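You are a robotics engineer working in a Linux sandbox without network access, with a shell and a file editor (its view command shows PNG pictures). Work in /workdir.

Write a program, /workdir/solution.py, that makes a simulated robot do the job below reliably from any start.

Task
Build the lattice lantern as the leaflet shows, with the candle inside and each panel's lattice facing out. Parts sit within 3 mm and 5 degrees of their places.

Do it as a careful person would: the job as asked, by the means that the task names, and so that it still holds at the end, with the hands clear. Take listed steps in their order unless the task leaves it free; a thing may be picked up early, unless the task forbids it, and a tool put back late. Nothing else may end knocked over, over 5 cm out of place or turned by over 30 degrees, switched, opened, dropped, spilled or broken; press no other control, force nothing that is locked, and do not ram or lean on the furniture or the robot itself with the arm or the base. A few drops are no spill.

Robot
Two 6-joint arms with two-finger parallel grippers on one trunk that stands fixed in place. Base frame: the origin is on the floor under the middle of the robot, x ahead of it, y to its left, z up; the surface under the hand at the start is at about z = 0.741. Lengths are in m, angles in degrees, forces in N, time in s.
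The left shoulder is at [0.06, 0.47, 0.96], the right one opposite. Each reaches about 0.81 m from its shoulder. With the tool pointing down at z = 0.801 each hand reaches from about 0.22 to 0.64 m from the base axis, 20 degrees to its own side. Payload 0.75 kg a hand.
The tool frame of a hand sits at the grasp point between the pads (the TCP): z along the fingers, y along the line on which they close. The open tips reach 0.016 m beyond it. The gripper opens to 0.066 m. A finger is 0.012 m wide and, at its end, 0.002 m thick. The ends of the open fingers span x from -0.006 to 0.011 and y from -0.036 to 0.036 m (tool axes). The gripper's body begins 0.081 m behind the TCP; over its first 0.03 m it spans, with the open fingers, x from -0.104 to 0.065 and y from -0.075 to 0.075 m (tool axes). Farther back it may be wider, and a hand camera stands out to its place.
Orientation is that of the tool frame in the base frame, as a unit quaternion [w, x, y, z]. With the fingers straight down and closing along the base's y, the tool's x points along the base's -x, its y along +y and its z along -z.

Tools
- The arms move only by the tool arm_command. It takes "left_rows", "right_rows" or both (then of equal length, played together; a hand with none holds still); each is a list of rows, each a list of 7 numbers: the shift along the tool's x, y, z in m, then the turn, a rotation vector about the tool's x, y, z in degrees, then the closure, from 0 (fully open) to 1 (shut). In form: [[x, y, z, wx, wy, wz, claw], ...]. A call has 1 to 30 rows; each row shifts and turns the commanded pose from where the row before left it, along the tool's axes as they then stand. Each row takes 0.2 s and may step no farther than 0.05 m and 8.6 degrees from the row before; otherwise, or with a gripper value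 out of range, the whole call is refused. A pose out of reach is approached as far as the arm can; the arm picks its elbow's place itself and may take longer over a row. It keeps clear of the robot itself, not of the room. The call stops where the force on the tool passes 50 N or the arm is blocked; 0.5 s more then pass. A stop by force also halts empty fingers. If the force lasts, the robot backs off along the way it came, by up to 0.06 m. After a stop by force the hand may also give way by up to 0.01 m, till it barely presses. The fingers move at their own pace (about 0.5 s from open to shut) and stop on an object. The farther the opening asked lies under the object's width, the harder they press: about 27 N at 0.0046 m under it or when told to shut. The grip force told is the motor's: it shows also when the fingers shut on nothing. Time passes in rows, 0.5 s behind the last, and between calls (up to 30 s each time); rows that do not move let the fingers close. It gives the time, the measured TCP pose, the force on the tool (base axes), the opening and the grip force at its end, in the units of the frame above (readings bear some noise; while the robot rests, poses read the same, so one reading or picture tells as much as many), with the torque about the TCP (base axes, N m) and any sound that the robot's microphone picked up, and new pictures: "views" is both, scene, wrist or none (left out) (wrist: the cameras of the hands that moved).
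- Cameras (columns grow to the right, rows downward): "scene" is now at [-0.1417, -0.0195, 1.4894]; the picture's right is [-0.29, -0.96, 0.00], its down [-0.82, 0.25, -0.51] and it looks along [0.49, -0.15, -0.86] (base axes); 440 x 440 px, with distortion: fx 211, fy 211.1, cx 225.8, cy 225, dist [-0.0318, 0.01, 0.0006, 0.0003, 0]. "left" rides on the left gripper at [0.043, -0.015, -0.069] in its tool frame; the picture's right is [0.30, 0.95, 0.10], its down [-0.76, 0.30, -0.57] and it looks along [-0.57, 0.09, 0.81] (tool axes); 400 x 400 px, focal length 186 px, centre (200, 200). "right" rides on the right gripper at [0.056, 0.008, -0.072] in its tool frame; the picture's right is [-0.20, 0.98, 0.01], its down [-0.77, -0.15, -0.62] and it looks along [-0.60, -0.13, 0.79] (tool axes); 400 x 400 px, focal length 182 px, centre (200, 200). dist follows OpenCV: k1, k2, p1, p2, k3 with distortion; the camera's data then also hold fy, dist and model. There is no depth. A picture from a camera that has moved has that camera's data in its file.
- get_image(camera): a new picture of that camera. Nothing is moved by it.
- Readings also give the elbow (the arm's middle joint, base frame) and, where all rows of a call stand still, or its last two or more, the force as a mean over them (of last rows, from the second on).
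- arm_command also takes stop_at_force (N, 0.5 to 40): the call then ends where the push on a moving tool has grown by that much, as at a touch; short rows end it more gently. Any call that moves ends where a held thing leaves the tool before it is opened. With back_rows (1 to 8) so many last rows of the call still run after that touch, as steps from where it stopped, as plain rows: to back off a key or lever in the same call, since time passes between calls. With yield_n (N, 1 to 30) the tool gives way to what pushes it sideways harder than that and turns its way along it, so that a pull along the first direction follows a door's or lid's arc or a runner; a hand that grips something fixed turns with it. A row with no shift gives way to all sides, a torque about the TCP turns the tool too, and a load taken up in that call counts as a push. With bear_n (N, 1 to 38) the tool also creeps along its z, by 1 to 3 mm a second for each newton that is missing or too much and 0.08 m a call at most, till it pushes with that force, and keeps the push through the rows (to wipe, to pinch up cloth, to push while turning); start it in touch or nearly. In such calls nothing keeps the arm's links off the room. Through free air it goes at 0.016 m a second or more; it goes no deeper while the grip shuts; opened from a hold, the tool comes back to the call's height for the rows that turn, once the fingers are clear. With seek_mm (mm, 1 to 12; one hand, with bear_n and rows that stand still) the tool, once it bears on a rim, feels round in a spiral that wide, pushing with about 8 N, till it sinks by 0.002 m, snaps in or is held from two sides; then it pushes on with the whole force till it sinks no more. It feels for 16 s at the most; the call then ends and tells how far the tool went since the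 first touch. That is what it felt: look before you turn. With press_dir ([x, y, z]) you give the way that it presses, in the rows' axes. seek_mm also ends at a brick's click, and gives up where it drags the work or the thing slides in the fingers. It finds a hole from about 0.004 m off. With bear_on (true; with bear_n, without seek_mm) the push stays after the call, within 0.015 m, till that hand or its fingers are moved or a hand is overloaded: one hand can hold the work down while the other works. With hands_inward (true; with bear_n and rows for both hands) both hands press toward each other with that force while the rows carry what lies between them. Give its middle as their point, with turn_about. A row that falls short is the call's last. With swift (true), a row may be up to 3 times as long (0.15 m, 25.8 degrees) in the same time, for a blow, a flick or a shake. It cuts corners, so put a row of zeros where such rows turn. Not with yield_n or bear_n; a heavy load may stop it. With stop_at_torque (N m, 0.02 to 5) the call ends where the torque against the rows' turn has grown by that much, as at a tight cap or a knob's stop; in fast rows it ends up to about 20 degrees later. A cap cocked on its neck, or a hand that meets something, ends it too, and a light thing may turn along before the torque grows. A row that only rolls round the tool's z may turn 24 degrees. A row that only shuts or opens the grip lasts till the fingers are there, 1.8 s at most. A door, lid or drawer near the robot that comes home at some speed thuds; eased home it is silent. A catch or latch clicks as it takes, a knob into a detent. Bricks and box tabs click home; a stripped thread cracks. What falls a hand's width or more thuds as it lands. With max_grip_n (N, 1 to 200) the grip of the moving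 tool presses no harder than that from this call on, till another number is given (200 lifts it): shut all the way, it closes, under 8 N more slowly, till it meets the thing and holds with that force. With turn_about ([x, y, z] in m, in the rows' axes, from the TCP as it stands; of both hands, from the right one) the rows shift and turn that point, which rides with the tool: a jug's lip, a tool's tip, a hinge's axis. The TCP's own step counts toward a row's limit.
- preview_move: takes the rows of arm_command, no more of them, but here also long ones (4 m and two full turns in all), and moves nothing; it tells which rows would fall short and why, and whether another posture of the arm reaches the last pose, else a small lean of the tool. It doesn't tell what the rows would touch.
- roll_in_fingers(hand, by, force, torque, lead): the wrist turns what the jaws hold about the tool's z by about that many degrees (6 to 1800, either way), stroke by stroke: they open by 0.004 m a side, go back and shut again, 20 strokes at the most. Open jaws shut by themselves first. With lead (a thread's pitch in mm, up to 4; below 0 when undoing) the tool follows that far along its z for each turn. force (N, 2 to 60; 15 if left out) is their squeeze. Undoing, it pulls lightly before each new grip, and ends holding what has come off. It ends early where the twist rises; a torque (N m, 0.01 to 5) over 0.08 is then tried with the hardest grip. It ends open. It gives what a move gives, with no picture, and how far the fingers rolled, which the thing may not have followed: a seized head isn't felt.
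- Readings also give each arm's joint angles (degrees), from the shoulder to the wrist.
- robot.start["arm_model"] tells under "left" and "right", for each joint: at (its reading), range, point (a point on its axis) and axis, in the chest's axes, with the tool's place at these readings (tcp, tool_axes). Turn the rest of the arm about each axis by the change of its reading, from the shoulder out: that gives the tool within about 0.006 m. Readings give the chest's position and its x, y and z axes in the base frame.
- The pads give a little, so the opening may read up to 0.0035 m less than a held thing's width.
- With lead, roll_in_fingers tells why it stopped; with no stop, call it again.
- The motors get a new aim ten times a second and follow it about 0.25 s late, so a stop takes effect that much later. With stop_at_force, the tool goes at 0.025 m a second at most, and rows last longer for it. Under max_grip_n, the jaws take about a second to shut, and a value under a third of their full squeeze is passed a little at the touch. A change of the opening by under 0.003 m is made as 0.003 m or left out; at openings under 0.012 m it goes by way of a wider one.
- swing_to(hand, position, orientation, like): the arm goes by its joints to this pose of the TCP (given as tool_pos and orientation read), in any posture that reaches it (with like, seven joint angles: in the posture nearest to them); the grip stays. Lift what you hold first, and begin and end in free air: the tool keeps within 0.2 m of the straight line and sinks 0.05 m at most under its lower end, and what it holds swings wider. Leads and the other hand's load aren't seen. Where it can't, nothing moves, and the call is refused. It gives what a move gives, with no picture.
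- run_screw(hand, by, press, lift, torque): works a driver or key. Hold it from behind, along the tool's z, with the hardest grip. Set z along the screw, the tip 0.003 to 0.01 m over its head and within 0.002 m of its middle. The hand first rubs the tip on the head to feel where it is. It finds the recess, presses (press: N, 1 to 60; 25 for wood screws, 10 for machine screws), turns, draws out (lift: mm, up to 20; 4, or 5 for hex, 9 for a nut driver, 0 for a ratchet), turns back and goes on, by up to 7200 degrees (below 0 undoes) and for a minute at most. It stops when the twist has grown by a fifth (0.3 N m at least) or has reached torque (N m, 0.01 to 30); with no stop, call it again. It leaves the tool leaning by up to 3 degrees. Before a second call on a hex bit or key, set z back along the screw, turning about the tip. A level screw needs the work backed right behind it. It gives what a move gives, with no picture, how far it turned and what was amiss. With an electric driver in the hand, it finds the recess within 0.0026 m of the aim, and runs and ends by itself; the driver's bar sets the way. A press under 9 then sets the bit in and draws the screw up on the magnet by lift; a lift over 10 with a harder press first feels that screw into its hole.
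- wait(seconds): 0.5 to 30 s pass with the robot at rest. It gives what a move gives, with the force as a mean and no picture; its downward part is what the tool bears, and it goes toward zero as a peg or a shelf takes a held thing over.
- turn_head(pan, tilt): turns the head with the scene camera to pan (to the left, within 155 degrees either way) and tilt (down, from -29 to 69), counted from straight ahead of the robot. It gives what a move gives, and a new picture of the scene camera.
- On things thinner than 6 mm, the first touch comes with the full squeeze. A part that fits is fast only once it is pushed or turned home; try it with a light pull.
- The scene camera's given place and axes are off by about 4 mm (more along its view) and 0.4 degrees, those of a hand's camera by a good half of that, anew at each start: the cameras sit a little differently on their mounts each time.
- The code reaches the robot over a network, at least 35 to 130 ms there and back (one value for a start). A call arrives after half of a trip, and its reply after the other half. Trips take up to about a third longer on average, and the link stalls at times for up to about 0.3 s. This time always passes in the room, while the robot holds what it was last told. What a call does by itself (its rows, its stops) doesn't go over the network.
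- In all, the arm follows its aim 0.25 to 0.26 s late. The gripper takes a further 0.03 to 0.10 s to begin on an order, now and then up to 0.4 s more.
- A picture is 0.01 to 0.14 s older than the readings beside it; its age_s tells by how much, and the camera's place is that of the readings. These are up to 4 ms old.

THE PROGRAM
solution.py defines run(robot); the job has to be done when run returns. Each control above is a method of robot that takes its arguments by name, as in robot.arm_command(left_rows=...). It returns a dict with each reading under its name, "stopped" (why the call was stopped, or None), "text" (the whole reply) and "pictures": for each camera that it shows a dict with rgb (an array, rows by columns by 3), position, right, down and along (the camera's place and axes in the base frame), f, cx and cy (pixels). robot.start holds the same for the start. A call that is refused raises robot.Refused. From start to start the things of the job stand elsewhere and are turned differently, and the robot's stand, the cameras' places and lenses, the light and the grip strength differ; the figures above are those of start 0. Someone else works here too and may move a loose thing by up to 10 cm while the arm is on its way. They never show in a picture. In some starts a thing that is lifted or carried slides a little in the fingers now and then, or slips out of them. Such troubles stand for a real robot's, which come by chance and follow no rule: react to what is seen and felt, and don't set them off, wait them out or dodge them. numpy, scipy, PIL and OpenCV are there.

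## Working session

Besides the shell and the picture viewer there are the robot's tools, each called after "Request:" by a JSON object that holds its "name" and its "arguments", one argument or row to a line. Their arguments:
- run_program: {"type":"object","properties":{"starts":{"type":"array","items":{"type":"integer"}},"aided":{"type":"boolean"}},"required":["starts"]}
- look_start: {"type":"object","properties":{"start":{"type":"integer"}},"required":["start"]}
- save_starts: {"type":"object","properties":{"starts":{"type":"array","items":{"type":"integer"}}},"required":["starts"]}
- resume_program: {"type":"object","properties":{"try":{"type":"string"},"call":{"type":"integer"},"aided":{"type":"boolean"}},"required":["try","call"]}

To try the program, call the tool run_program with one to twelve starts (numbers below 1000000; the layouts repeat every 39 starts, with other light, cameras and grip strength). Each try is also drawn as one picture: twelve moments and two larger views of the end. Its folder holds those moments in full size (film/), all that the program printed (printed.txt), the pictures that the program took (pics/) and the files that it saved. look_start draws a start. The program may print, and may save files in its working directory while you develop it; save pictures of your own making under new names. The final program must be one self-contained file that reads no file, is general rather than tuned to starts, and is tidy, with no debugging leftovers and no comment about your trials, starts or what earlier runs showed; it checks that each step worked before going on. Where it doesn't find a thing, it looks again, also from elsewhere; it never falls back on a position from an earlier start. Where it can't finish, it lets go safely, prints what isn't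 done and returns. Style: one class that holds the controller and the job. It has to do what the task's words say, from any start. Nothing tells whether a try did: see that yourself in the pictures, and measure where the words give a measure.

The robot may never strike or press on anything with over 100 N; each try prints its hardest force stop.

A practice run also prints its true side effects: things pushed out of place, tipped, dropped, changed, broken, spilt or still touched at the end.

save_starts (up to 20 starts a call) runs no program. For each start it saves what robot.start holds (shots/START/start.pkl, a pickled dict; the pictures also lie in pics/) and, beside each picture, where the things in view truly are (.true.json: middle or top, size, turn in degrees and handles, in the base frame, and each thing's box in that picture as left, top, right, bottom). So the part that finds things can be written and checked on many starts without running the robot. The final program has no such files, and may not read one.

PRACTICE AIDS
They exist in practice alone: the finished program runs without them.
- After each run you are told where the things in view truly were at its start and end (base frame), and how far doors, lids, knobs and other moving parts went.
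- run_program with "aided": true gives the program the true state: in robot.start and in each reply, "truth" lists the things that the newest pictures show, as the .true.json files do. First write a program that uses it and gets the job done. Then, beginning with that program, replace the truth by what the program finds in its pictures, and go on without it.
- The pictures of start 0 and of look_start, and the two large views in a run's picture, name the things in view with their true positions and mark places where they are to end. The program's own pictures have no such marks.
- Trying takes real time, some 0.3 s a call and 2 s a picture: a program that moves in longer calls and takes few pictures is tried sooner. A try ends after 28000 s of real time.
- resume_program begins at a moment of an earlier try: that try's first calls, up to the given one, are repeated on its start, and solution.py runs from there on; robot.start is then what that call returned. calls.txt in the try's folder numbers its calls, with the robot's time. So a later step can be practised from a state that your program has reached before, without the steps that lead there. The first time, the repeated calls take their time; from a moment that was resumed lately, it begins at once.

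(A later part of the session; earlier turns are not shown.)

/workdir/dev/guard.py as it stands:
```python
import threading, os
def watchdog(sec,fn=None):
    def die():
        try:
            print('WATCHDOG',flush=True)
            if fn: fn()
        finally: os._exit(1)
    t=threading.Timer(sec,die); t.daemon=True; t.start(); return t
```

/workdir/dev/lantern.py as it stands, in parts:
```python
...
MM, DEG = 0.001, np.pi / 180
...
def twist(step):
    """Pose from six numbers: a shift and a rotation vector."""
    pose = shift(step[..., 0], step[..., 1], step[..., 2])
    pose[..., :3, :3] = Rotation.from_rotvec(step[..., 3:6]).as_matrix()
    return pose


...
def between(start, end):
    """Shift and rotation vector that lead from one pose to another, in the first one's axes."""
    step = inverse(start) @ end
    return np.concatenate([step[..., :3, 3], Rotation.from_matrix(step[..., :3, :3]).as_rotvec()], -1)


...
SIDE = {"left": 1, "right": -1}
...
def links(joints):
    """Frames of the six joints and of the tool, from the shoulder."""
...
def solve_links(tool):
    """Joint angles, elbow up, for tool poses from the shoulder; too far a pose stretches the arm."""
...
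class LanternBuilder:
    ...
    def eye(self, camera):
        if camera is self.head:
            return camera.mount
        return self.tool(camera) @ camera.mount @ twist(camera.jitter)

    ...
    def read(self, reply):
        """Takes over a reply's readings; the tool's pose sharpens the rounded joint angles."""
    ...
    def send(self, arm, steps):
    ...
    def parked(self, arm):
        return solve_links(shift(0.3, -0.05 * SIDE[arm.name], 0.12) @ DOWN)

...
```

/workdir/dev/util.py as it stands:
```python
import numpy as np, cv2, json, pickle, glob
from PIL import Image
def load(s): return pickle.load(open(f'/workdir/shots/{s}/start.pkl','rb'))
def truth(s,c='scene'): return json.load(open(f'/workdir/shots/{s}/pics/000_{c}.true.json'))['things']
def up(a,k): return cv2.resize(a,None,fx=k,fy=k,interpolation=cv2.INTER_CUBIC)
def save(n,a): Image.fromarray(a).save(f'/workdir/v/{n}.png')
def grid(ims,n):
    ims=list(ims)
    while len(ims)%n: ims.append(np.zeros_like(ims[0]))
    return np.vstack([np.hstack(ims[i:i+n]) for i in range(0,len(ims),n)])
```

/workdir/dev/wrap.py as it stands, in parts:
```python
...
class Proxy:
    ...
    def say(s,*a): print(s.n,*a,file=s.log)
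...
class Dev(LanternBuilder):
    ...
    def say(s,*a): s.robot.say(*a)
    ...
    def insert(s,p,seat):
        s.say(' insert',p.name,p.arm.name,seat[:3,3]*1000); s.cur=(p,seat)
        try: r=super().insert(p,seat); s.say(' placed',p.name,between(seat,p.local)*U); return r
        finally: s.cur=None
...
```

View /workdir/runs/010_start3/film.png

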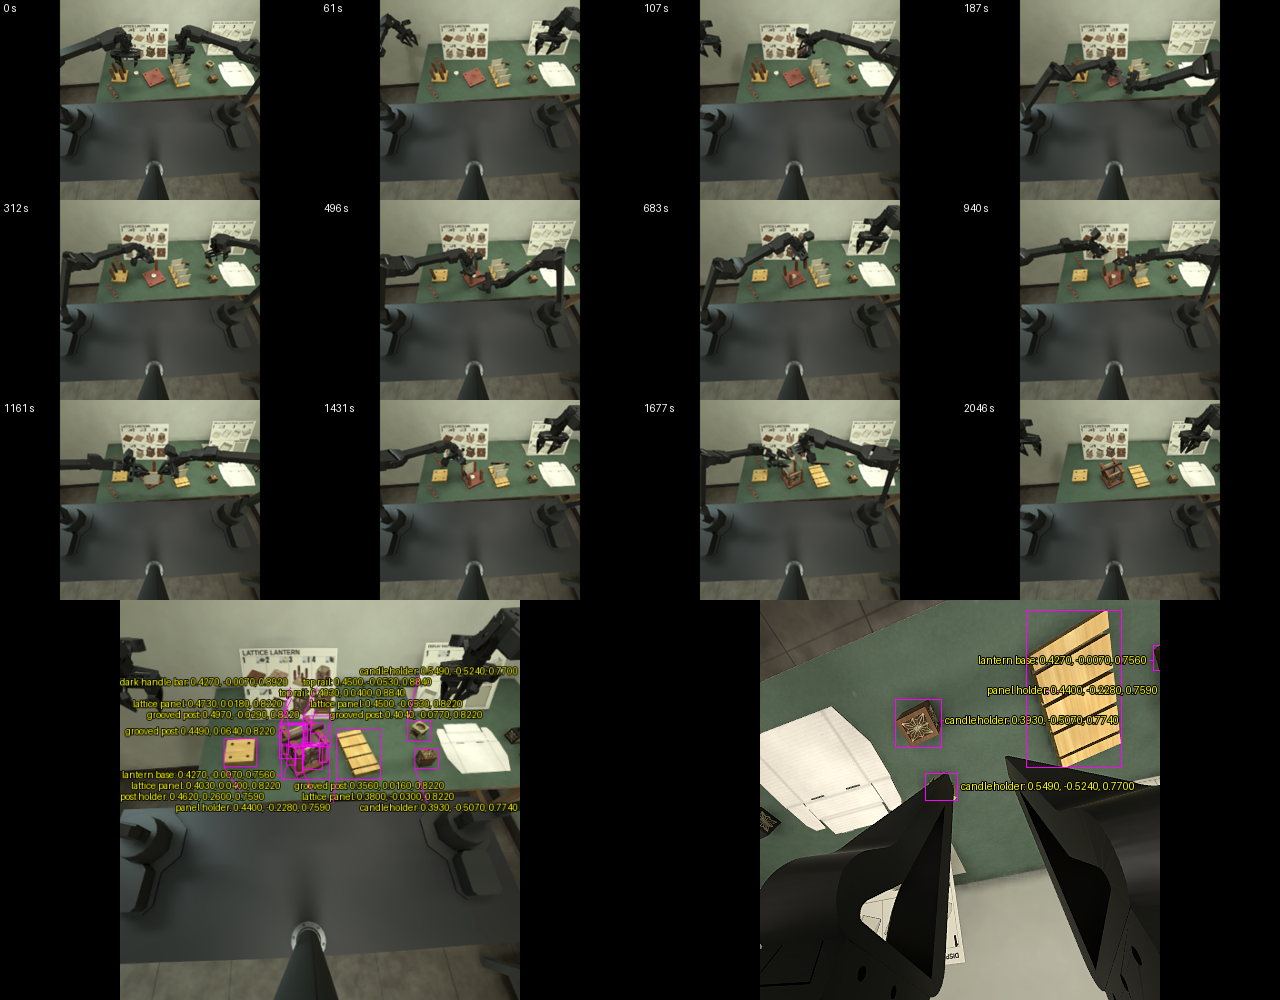

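```bash
cd /workdir/runs; lg(){ awk -v a=$2 -v b=$3 '$1>=a && $1<=b' $1/log.txt | sed 's/  */ /g;s/\[ /[/' | cut -c1-110; }; lg 010_start3 117 147; lg 010_start3 163 196 | grep -v missed; grep -n "insert\|placed\|PRINT\|!!" 010_start3/log.txt | cut -d: -f2- | sed 's/  */ /g' | cut -c1-100 | tail -n +7
```

```text
117 insert post 1 left [-52. -52. 10.]
122 refit post 1 0.43 [1.6 -2.2 1.1 -1. -0.6 0.9]
123 g aim 18.0 [1.3 1. 15.9 0.1 -0.5 -0.1]
124 g aim 18.0 [3.4 -0.3 12.2 0.5 -0.5 0.1]
125 g aim 18.0 [-1.6 -1.4 19.4 -0.2 0.2 0.1]
126 g aim 18.0 [0. 1.8 17.2 -0. 0. -0.1]
127 g aim 18.0 [-1.2 -1.2 23.1 -0.1 0.2 0. ]
129 refit post 1 0.44 [-0.5 0.5 0.1 -0.2 0.1 0.3]
130 g aim 15.5 [-0.2 0.4 16.5 -0.2 0.2 -0. ]
131 g aim 15.5 [-1.7 1.2 15.8 0.2 0.2 0.2]
132 g aim 15.5 [3.1 0.1 12.7 -0. -0.7 -0.4]
133 g aim 15.5 [0. -0.2 14.1 0. -0.1 -0.1]
134 g aim 15.5 [0.4 0.5 13.1 0.3 -0.1 0.1]
135 g aim 14.0 [-0.1 -1.9 12.7 -0.3 0. -0.1]
136 g aim 14.0 [-2.6 -0.6 16.4 -0.1 0.4 -0. ]
137 g aim 14.0 [-0.3 1.6 15.2 0.4 0.1 0.3]
138 g aim 14.0 [-0.2 -0.1 17.6 -0.1 0. -0.1]
139 g aim 14.0 [0.4 -0.6 14.2 -0.2 -0.1 -0.1]
140 G aim 6.5 [1. -1.4 7.3 -0.2 -0.1 -0.1]
141 G aim -2.0 [0.6 -1.2 -0.2 -0.1 -0.1 -0.1]
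145 refit post 1 0.45 [-0.3 0.1 -0.5 0.1 0.1 -0.2]
147 placed post 1 [-0.3 -0. -0.4 0.1 0.1 -0.2]
147 === step post t=316 cpu=20 s=0.9992 z=0.7423
163 insert post 3 left [52. -52. 10.]
169 refit post 3 0.43 [0.1 0.8 0.8 0.1 -0.2 0.6]
170 g aim 18.0 [-2.7 -5.5 16.2 -0.6 -0.2 0.3]
171 g aim 18.0 [-0.1 1.6 18.2 0.1 0.1 -0.2]
172 g aim 18.0 [2.5 -0.8 13.6 -0.2 -0.4 0.1]
173 g aim 18.0 [0.6 -1.2 16.1 -0.3 -0.1 0.1]
174 g aim 18.0 [-0.2 0.2 17.6 0. 0. 0.1]
176 refit post 3 0.43 [-0.2 -0. -0.4 0.1 0.1 -0.1]
177 g aim 15.5 [0.3 1.3 19.7 0.3 0.1 -0. ]
178 g aim 15.5 [-0.6 0.7 16.3 0.3 0.2 -0.2]
179 g aim 15.5 [-0.1 1.3 16.5 0.1 -0.1 0.2]
180 g aim 15.5 [0.1 -1.1 12.7 -0.3 0.1 -0. ]
181 g aim 15.5 [-0.3 0.4 15.3 -0. 0. 0.1]
182 g aim 14.0 [-0.2 -0.3 14.9 -0. -0.2 0.1]
183 g aim 14.0 [0.6 -1.4 11.3 -0. -0.2 0.1]
184 g aim 14.0 [-2. 2.5 20.9 0.3 0.4 -0.2]
185 g aim 14.0 [1.2 -1. 11.5 -0.1 -0.1 0.1]
186 g aim 14.0 [1. -2.2 11.7 -0.3 -0. -0. ]
187 G aim 6.5 [-1.1 1.9 9.9 0.4 0.3 -0. ]
189 G aim 6.0 [0.1 -1.5 6.3 -0.2 0.1 -0.1]
190 G aim -2.0 [-0.1 -0.4 -0.1 0.1 0.2 -0.3]
194 refit post 3 0.45 [-0.3 -0.4 -0.3 -0.1 0. -0.4]
196 placed post 3 [-0.6 -0.2 -0.3 -0. 0.2 -1. ]
196 === step post t=419 cpu=22 s=0.9993 z=0.7421
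214 insert post 2 left [52. 52. 10.]
300 placed post 2 [-0.3 -0.1 0.4 0. -0.1 0.4]
308 PRINT post 4 is not where it was
323 insert post 4 left [-52. 52. 10.]
378 placed post 4 [-0.1 0. -0.2 0.3 -0. 0.8]
405 insert panel 4 left [ -0. -52. 22.]
521 PRINT panel 4 does not go into its seat
559 insert panel 4 left [52. -0. 22.]
591 placed panel 4 [2.2 0.9 0.2 0.1 0.4 0.2]
632 insert panel 1 left [ -0. -52. 22.]
669 placed panel 1 [0.3 0.6 0.2 0.3 0.1 0.4]
689 insert panel 2 right [ 0. 52. 22.]
725 placed panel 2 [ 0.1 -0.5 0.2 -0.1 -0.1 -0.1]
739 insert panel 3 right [-52. 0. 22.]
799 placed panel 3 [-0.4 -0.1 -0.3 0.1 -0.1 -0.1]
818 insert rail 1 left [ 51.9 -0. 131.9]
845 placed rail 1 [-0.1 0.1 0.1 -0. -0. 0.2]
882 insert rail 2 right [-51.9 0. 131.8]
914 placed rail 2 [-0. 0.3 0.4 0.5 0. 0.2]
936 insert handle 1 right [ 0. 0. 135.8]
967 placed handle 1 [ 1.7 0.1 0.5 0.2 0.3 -0.2]
```

```bash
cd /workdir/dev; cat > rl.py <<'E'
from wrap import *
from util import save,grid
from PIL import Image
def calls(run):
    f=open(f'/workdir/runs/{run}/calls.pkl','rb'); L=[]
    while True:
        try: L.append(pickle.load(f))
        except Exception: return L
def st(run,n,B=LanternBuilder):
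    b=B.__new__(B); b.__dict__.update(pickle.load(open(f'/workdir/runs/{run}/st/{n if isinstance(n,str) else "%03d"%n}.pkl','rb'))); return b
def plot(series,xr,yr,w=500,h=330,title=''):
    im=np.full((h,w,3),255,np.uint8); f=lambda x,y:(int((x-xr[0])/(xr[1]-xr[0])*w),int(h-(y-yr[0])/(yr[1]-yr[0])*h))
    for r,ax in((xr,0),(yr,1)):
        s=10**np.floor(np.log10((r[1]-r[0])/3)); s*=2 if (r[1]-r[0])/s>12 else 1
        for v in np.arange(np.ceil(r[0]/s),r[1]/s)*s:
            a,b=(f(v,yr[0]),f(v,yr[1])) if ax==0 else (f(xr[0],v),f(xr[1],v)); cv2.line(im,a,b,(150,)*3 if abs(v)<1e-9 else (225,)*3); cv2.putText(im,'%g'%round(v,4),(a[0]+1,a[1]-2),0,.35,(0,0,0))
    for (x,y),c in zip(series,[(220,0,0),(0,0,220),(0,150,0),(200,130,0)]):
        for p in zip(x,y): cv2.circle(im,f(*np.clip(p,-1e4,1e4)),1,c,-1)
    cv2.putText(im,title,(40,14),0,.5,(0,0,0)); return im
E
cat > w1.py <<'E'
from rl import *
def series(run):
    L=calls(run); b=st(run,'end'); out={h:[] for h in SIDE}; T={a.name:links(b.parked(a))[-1] for a in b.arms}
    for n,k,kw,r in L:
        if k=='get_image': continue
        q0={a.name:a.joints for a in b.arms}; b.read(r)
        for a in b.arms:
            if a.name+'_rows' in kw:
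                C=[solve_links(T[a.name])]
                for x in np.array(kw[a.name+'_rows']): T[a.name]=T[a.name]@twist(np.r_[x[:3],x[3:6]*DEG]); C.append(solve_links(T[a.name]))
                out[a.name].append(Record(n=n,q0=q0[a.name],q=a.joints,C=np.array(C),rows=np.array(kw[a.name+'_rows']),T=T[a.name],r=r))
    return out
if __name__=='__main__':
    S=series('010_start3')['left']; x=np.arange(len(S)); E=np.array([s.C[-1]-s.q for s in S])/DEG
    save('a',grid([plot([(x,E[:,j])],(0,150),(-6,4),750,280,'q%d'%(j+1)) for j in range(6)],2))
    np.set_printoptions(precision=2)
    for s in S:
        if 123<=s.n<=141: print(s.n,len(s.rows),(s.C[-1]-s.C[0])/DEG,(s.q-s.q0)/DEG,s.r['left_force'])
E
python w1.py
```

```text
123 3 [ 0.68  0.65  2.06 -2.2  -1.91  2.74] [ 0.31  0.93  0.93 -1.7  -1.41  2.27] [2.3, -1.9, 2.3]
124 4 [ 0.06 -2.5   0.38 -0.21 -0.53  0.22] [ 0.33 -0.08  0.9  -0.74 -0.59  0.63] [8.5, -8.9, -3.2]
125 3 [-0.6  -0.19 -1.37  0.91  0.43 -0.74] [-0.28 -0.02 -1.1   0.81  0.17 -0.7 ] [0.1, 0.1, -5.0]
126 3 [ 0.   -0.16  1.31 -0.59 -0.42  0.56] [-0.16 -0.3   0.92 -0.29 -0.37  0.36] [-0.7, 0.9, -3.7]
127 4 [ 0.48  2.36 -1.26  0.39  0.65 -0.42] [ 0.22 -0.02 -1.01  0.22  0.78 -0.31] [-9.5, 9.2, -1.2]
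130 3 [ 0.09  0.42  1.34 -0.9  -0.8   0.92] [-0.02  0.01  1.2  -0.47 -0.99  0.7 ] [1.0, -0.9, 3.5]
131 3 [ 0.12  0.39 -1.44 -0.08  0.86 -0.39] [ 0.02  0.55 -0.93 -0.15  0.49 -0.37] [-10.6, 9.7, -0.2]
132 4 [ 0.1  -2.38  1.15  0.37  0.    0.61] [0.14 0.03 0.18 0.29 0.67 0.48] [10.3, -10.9, -1.2]
133 3 [-0.35 -0.2   0.14 -0.58 -1.   -0.47] [ 0.    0.   -0.   -0.31 -0.61 -0.07] [2.3, -1.5, -2.5]
134 3 [-0.04 -0.2   0.14  0.42 -0.05 -0.12] [ 0.01 -0.    0.2  -0.17 -0.12 -0.07] [12.0, -11.5, -0.4]
135 3 [-0.05 -0.11  0.06  0.18 -0.13  0.34] [ 0.   -0.01  0.13  0.33 -0.42  0.28] [10.1, -8.6, -3.5]
136 3 [-0.05 -0.1  -0.87 -0.49  0.63 -0.53] [-0.07  0.01 -0.58 -0.16  0.28 -0.24] [3.1, -2.8, -5.1]
137 3 [ 0.34 -0.1   1.31 -0.01  0.02  0.02] [ 0.01 -0.3   0.71 -0.26 -0.06 -0.35] [10.8, -11.1, -1.9]
138 4 [ 0.02  2.4  -1.01  0.61  0.08  0.65] [-0.01  0.01 -0.54  0.49  0.55  0.19] [-10.7, 9.4, -0.5]
139 3 [ 0.02  0.21  1.1  -0.57 -0.8   0.17] [ 0.01  0.15  0.34 -0.04 -0.41  0.25] [-0.7, 0.5, 2.7]
140 5 [-0.    0.47  0.56 -0.34 -0.98  0.47] [ 0.08  0.29  0.8  -0.36 -1.06  0.51] [0.8, -0.5, 2.3]
141 4 [-0.    0.58  0.56 -0.4  -1.08  0.54] [-0.01  0.61  0.29 -0.36 -0.82  0.4 ] [1.2, -0.1, 2.7]
```

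View /workdir/v/a.png

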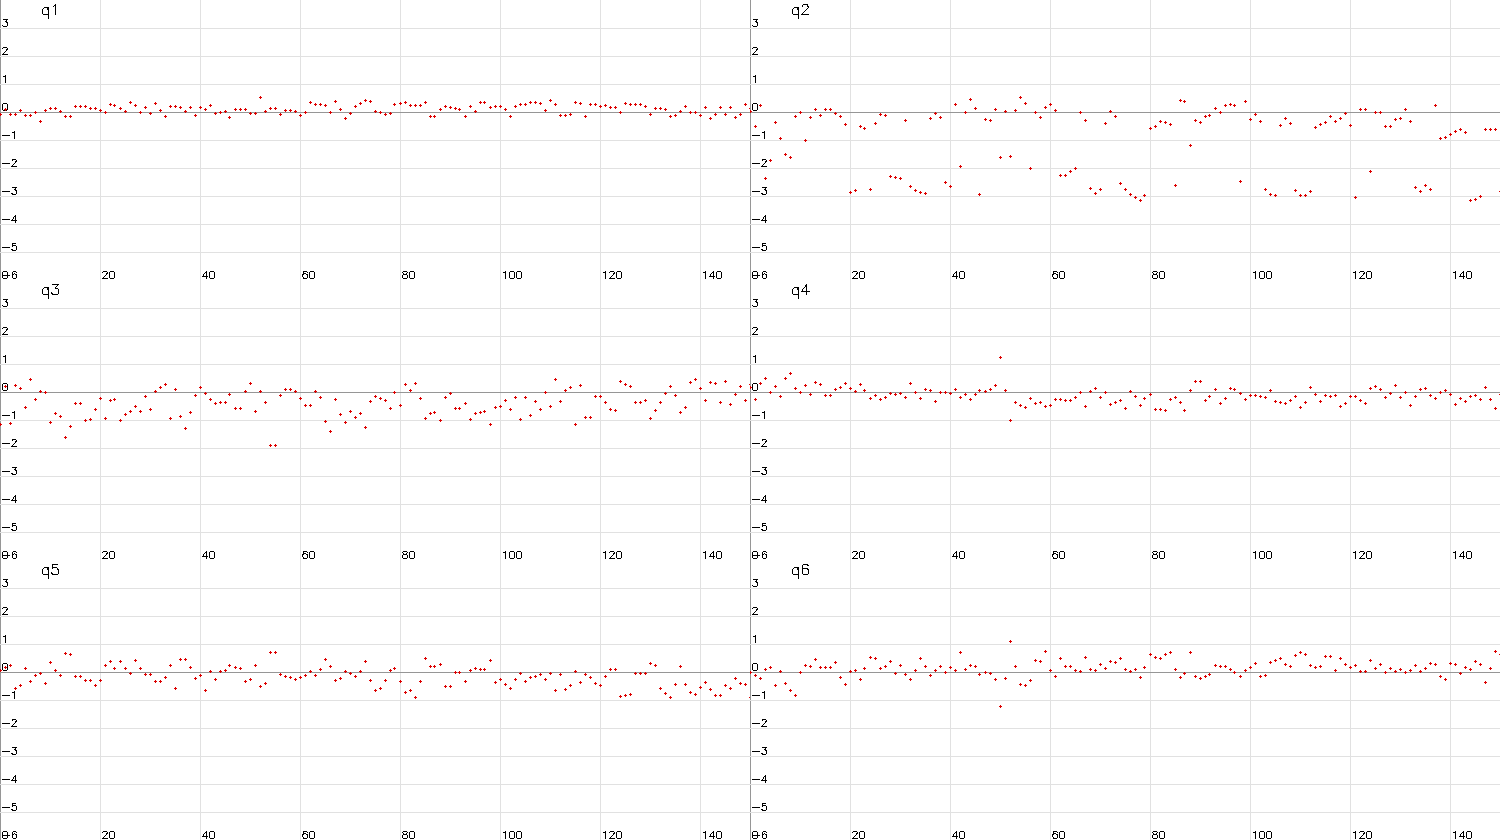

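```bash
cd /workdir/dev; cat > w2.py <<'E'
from w1 import *
np.set_printoptions(precision=2)
for run in('010_start3','010_start6'):
  for h,S in series(run).items():
    A=np.array([b.q0-a.q for a,b in zip(S,S[1:]) if b.n-a.n>2 and abs(b.q0-a.q).max()>0])/DEG
    Zr=np.array([a.q-a.q0 for a in S if not a.rows[:,:6].any()])/DEG
    print(run,h,'idle',len(A),np.percentile(abs(A),[50,90],axis=0).ravel(),'zero rows',len(Zr),np.percentile(abs(Zr),[50,80],axis=0).ravel())
L=calls('010_start3'); print([k for k in L[2][3]]); print(L[123][3]['text'][:900])
ims=[]
S=series('010_start3')['left']+series('010_start6')['right']
for j in range(6):
    P=[[],[]]
    for a,b in zip(S,S[1:]):
        da,db=(a.C[-1]-a.C[0])[j]/DEG,(b.C[-1]-b.C[0])[j]/DEG
        if abs(b.C[-1]-b.C[0]).max()<6*DEG and (a.q-a.q0)[j]/DEG*np.sign(da)>.1: P[int(da*db<0)].append((abs(db),(b.q-b.q0)[j]/DEG*np.sign(db)))
    ims.append(plot([np.array(p).T for p in P],(0,4 if j==1 else 2),(-.5,1.5),title='q%d'%(j+1)))
save('a',grid(ims,3))
E
python w2.py
```

```text
010_start3 left idle 30 [0.01 0.02 0.02 0.01 0.01 0.01 0.04 0.05 0.07 0.09 0.05 0.04] zero rows 49 [0.01 0.06 0.04 0.07 0.03 0.06 0.04 0.19 0.21 0.22 0.19 0.21]
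010_start3 right idle 27 [0.01 0.01 0.02 0.02 0.02 0.03 0.07 0.08 0.1  0.09 0.1  0.11] zero rows 27 [0.01 0.02 0.02 0.03 0.02 0.07 0.04 0.05 0.06 0.18 0.08 0.17]
010_start6 left idle 32 [0.01 0.02 0.02 0.   0.02 0.01 0.03 0.06 0.06 0.05 0.06 0.05] zero rows 46 [0.01 0.05 0.03 0.04 0.03 0.05 0.05 0.17 0.09 0.17 0.12 0.21]
010_start6 right idle 26 [0.01 0.02 0.03 0.02 0.01 0.02 0.05 0.08 0.12 0.06 0.1  0.18] zero rows 25 [0.01 0.02 0.02 0.15 0.04 0.05 0.04 0.14 0.1  0.27 0.15 0.2 ]
['stopped', 'text', 'taken', 'truth', 'pictures']
clock: 280.7
left_tool_pos: [0.5113, -0.0252, 0.8893]
left_orientation: [0.215, 0.817, -0.476, 0.244]
left_force: [8.5, -8.9, -3.2]
left_wrist_torque: [0.18, 0.11, -0.09]
left_width: 0.019
left_grasp_force: 32.9
left_joint angles: [42.6, 49.4, 0.0, 52.7, 24.3, 46.2, 150.2]
left_elbow: [0.2558, 0.2898, 1.11]
right_tool_pos: [0.4204, -0.0674, 0.8311]
right_orientation: [-0.424, 0.733, -0.422, 0.324]
right_force: [-4.0, -5.3, 3.5]
right_wrist_torque: [-0.02, 0.21, 0.05]
right_width: 0.066
right_grasp_force: 0.0
right_joint angles: [59.8, 35.6, 0.0, 111.6, -124.1, 41.2, 52.7]
right_elbow: [0.172, -0.2771, 1.169]
left joints allow a turn about the tool's z of: [320.0, -20.0]
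chest position: [-0.0001, 0.0, 0.96]
chest axes: [[1.0, 0.0, 0.0], [0.0, 1.0, 0.0], [0.0, 0.0, 1.0]]
head pan, tilt: [-2.2, 61.7]
```

View /workdir/v/a.png

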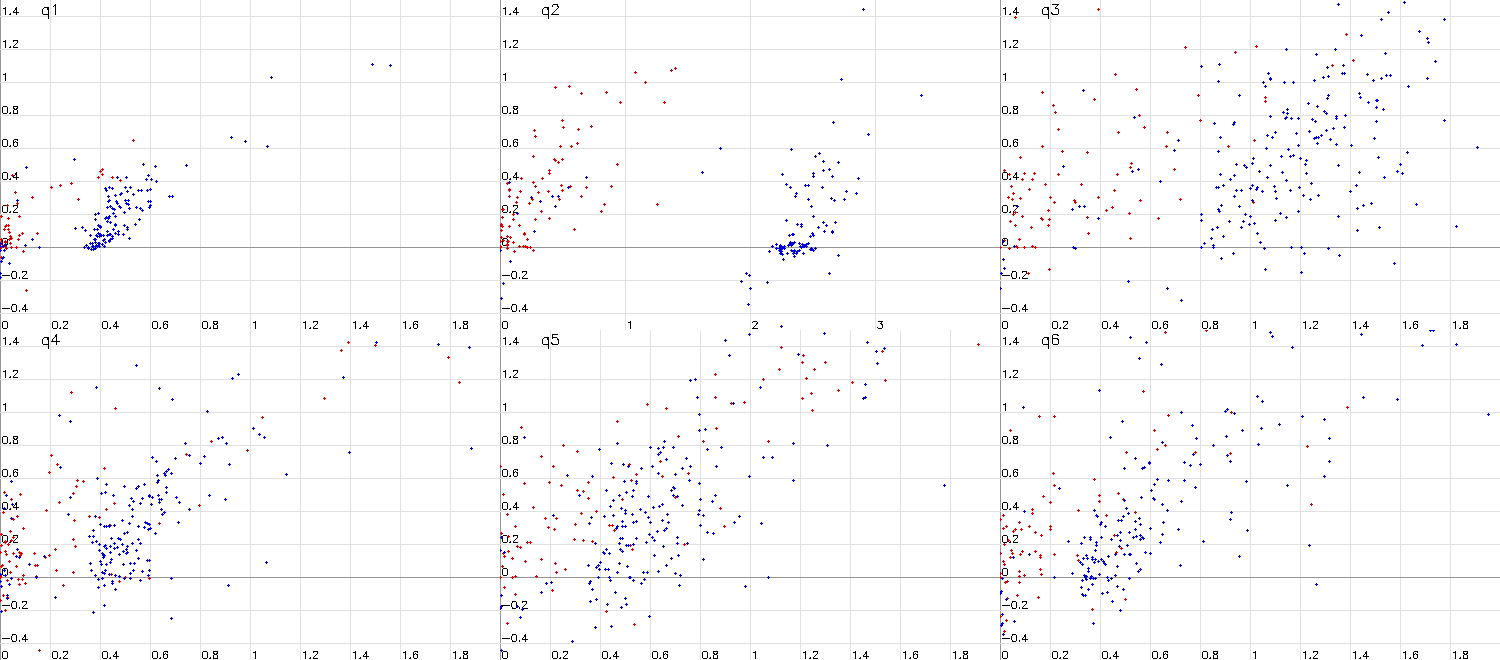

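```bash
cd /workdir; cp solution.py dev/sol_dev.py; cat > solution.py <<'E'
import sys; sys.path.insert(0,'/workdir/dev')
from wrap import *
np.set_printoptions(precision=2)
def run(robot):
    watchdog(900); px=Proxy(robot); b=Dev(px); arm=b.arms[0]; rng=np.random.default_rng(1)
    for a in b.arms:
        home=a.shoulder@links(b.parked(a))[-1]; b.read(px.swing_to(hand=a.name,position=home[:3,3].tolist(),orientation=[0,0,1,0]))
    c=[b.parked(arm)]
    def go(d,n=1,still=0):
        q=arm.joints; C=list(np.linspace(c[0],c[0]+d*DEG,n+1)); c[0]=C[-1]; T=links(np.array(C+C[-1:]*still))[-1]; b.send(arm,between(T[:-1],T[1:])); return (arm.joints-q)/DEG
    go(np.array([-50,30,55,-24,55,-100])-c[0]/DEG,30)
    for j in range(6):
        go(-2*np.ones(6),3); go(np.array([1,3.5,2,1,1,1.]),8,8); go(np.array([0,-1.5,0,0,0,0.])*(j!=1),4,8)
        px.say('joint',j,go(np.eye(6)[j]*.8))
        for n in (1,1,2,10): px.say('   zero',n,go(np.zeros(6),n))
    for j in (0,2,4):
        go(np.eye(6)[j]*-2,4,8); px.say('small',j,np.array([go(np.eye(6)[j]*-.05,1,3)[j] for _ in range(12)]))
    for n,still in ((1,1),(1,5),(1,14),(8,1),(8,8),(20,8)):
        go(np.array([-50,28,50,-24,50,-100])-c[0]/DEG,10); go(np.array([1,4,2,1,1,1.]),8,8); E=[]
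        for k in range(14):
            d=rng.uniform(.1,.8,6); E.append(go(d,n,still)-d)
        px.say('rows',n,still,np.std(E,0))
E
```

```text
(no output)
```

Request:
{"name": "run_program", "arguments": {
  "starts": [3],
  "aided": true
}}

```text
start 3: the program ran to its end; ended at 459 s after 186 calls; force stops 0; side effects: none; picture: runs/011_start3/film.png
truly, at the start (base frame, m): lantern base middle [0.438, -0.021, 0.756], turned 116.0 degrees; grooved post middle [0.423, 0.297, 0.828], turned -82.0 degrees; grooved post middle [0.493, 0.291, 0.828], turned 99.0 degrees; grooved post middle [0.417, 0.227, 0.828], turned 73.0 degrees; grooved post middle [0.487, 0.222, 0.828], turned 79.0 degrees; lattice panel middle [0.361, -0.246, 0.81], turned 103.0 degrees; lattice panel middle [0.416, -0.234, 0.81], turned 103.0 degrees; lattice panel middle [0.47, -0.222, 0.81], turned 103.0 degrees; lattice panel middle [0.525, -0.21, 0.81], turned 103.0 degrees; battery candle middle [0.488, 0.127, 0.764], turned 10.0 degrees; top rail middle [0.322, 0.31, 0.752], turned -144.0 degrees; top rail middle [0.637, 0.298, 0.752], turned -151.0 degrees; dark handle bar middle [0.589, -0.267, 0.756], turned -96.0 degrees; panel holder middle [0.443, -0.228, 0.759], turned -77.0 degrees; post holder middle [0.455, 0.259, 0.759], turned -94.0 degrees; candleholder middle [0.393, -0.507, 0.774], turned -82.0 degrees
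truly, at the end (base frame, m): lantern base middle [0.438, -0.021, 0.756], turned 116.0 degrees; grooved post middle [0.423, 0.297, 0.828], turned -82.0 degrees; grooved post middle [0.493, 0.291, 0.828], turned 99.0 degrees; grooved post middle [0.417, 0.227, 0.828], turned 73.0 degrees; grooved post middle [0.487, 0.222, 0.828], turned 79.0 degrees; lattice panel middle [0.361, -0.246, 0.81], turned 103.0 degrees; lattice panel middle [0.416, -0.234, 0.81], turned 103.0 degrees; lattice panel middle [0.47, -0.222, 0.81], turned 103.0 degrees; lattice panel middle [0.525, -0.21, 0.81], turned 103.0 degrees; battery candle middle [0.488, 0.127, 0.764], turned 10.0 degrees; top rail middle [0.322, 0.31, 0.752], turned -144.0 degrees; top rail middle [0.637, 0.298, 0.752], turned -151.0 degrees; dark handle bar middle [0.589, -0.267, 0.756], turned -96.0 degrees; panel holder middle [0.443, -0.228, 0.759], turned -77.0 degrees; leaflet middle [0.751, 0.046, 0.873], turned -92.0 degrees; post holder middle [0.455, 0.259, 0.759], turned -94.0 degrees
```

```bash
cd /workdir/runs; sed 's/  */ /g' 011_start3/log.txt
```

```text
7 joint 0 [ 0.55 0. -0.01 0.3 -0.07 -0.1 ]
8 zero 1 [ 0.04 -0.01 0.01 -0. 0.01 -0.03]
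9 zero 1 [0. 0. 0. 0. 0. 0.]
10 zero 2 [0. 0. 0. 0. 0. 0.]
11 zero 10 [0. 0. 0. 0. 0. 0.]
15 joint 1 [-0. 0.84 0.12 -0.09 -0.09 0.18]
16 zero 1 [-0. 0.05 -0. -0. 0. 0.01]
17 zero 1 [0. 0. 0. 0. 0. 0.]
18 zero 2 [0. 0. 0. 0. 0. 0.]
19 zero 10 [0. 0. 0. 0. 0. 0.]
23 joint 2 [ 0.02 0.03 0.67 -0. -0.34 -0.27]
24 zero 1 [-0.01 0. 0.35 -0.17 0.03 0.36]
25 zero 1 [0. 0. 0. 0. 0. 0.]
26 zero 2 [0. 0. 0. 0. 0. 0.]
27 zero 10 [0. 0. 0. 0. 0. 0.]
31 joint 3 [ 0. 0.01 0.15 0.61 -0.35 -0.07]
32 zero 1 [-0. -0. -0. 0. 0.06 -0. ]
33 zero 1 [0. 0. 0. 0. 0. 0.]
34 zero 2 [0. 0. 0. 0. 0. 0.]
35 zero 10 [0. 0. 0. 0. 0. 0.]
39 joint 4 [ 0.07 -0. 0.16 -0. 0.15 -0.02]
40 zero 1 [ 0. -0. 0.08 -0. -0.03 0.02]
41 zero 1 [0. 0. 0. 0. 0. 0.]
42 zero 2 [0. 0. 0. 0. 0. 0.]
43 zero 10 [0. 0. 0. 0. 0. 0.]
47 joint 5 [-0. -0.01 0.03 0.24 -0.24 -0. ]
48 zero 1 [0. 0. 0. 0. 0. 0.]
49 zero 1 [0. 0. 0. 0. 0. 0.]
50 zero 2 [0. 0. 0. 0. 0. 0.]
51 zero 10 [0. 0. 0. 0. 0. 0.]
64 small 0 [-0. 0. -0.12 -0.13 0. 0. 0. -0.09 -0.11 -0.04 -0.07 0. ]
77 small 2 [ 0. 0. 0. -0.17 -0. 0.01 0. 0. -0.45 -0.01 -0.37 -0. ]
90 small 4 [-0.06 -0.03 0. 0. 0. 0. 0. -0.2 -0.65 0.01 0. 0. ]
106 rows 1 1 [0.08 0.16 0.36 0.16 0.25 0.22]
122 rows 1 5 [0.11 0.19 0.28 0.24 0.33 0.3 ]
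138 rows 1 14 [0.12 0.2 0.29 0.18 0.22 0.28]
154 rows 8 1 [0.12 0.21 0.33 0.24 0.27 0.3 ]
170 rows 8 8 [0.07 0.25 0.38 0.18 0.42 0.23]
186 rows 20 8 [0.07 0.17 0.3 0.27 0.22 0.25]
```

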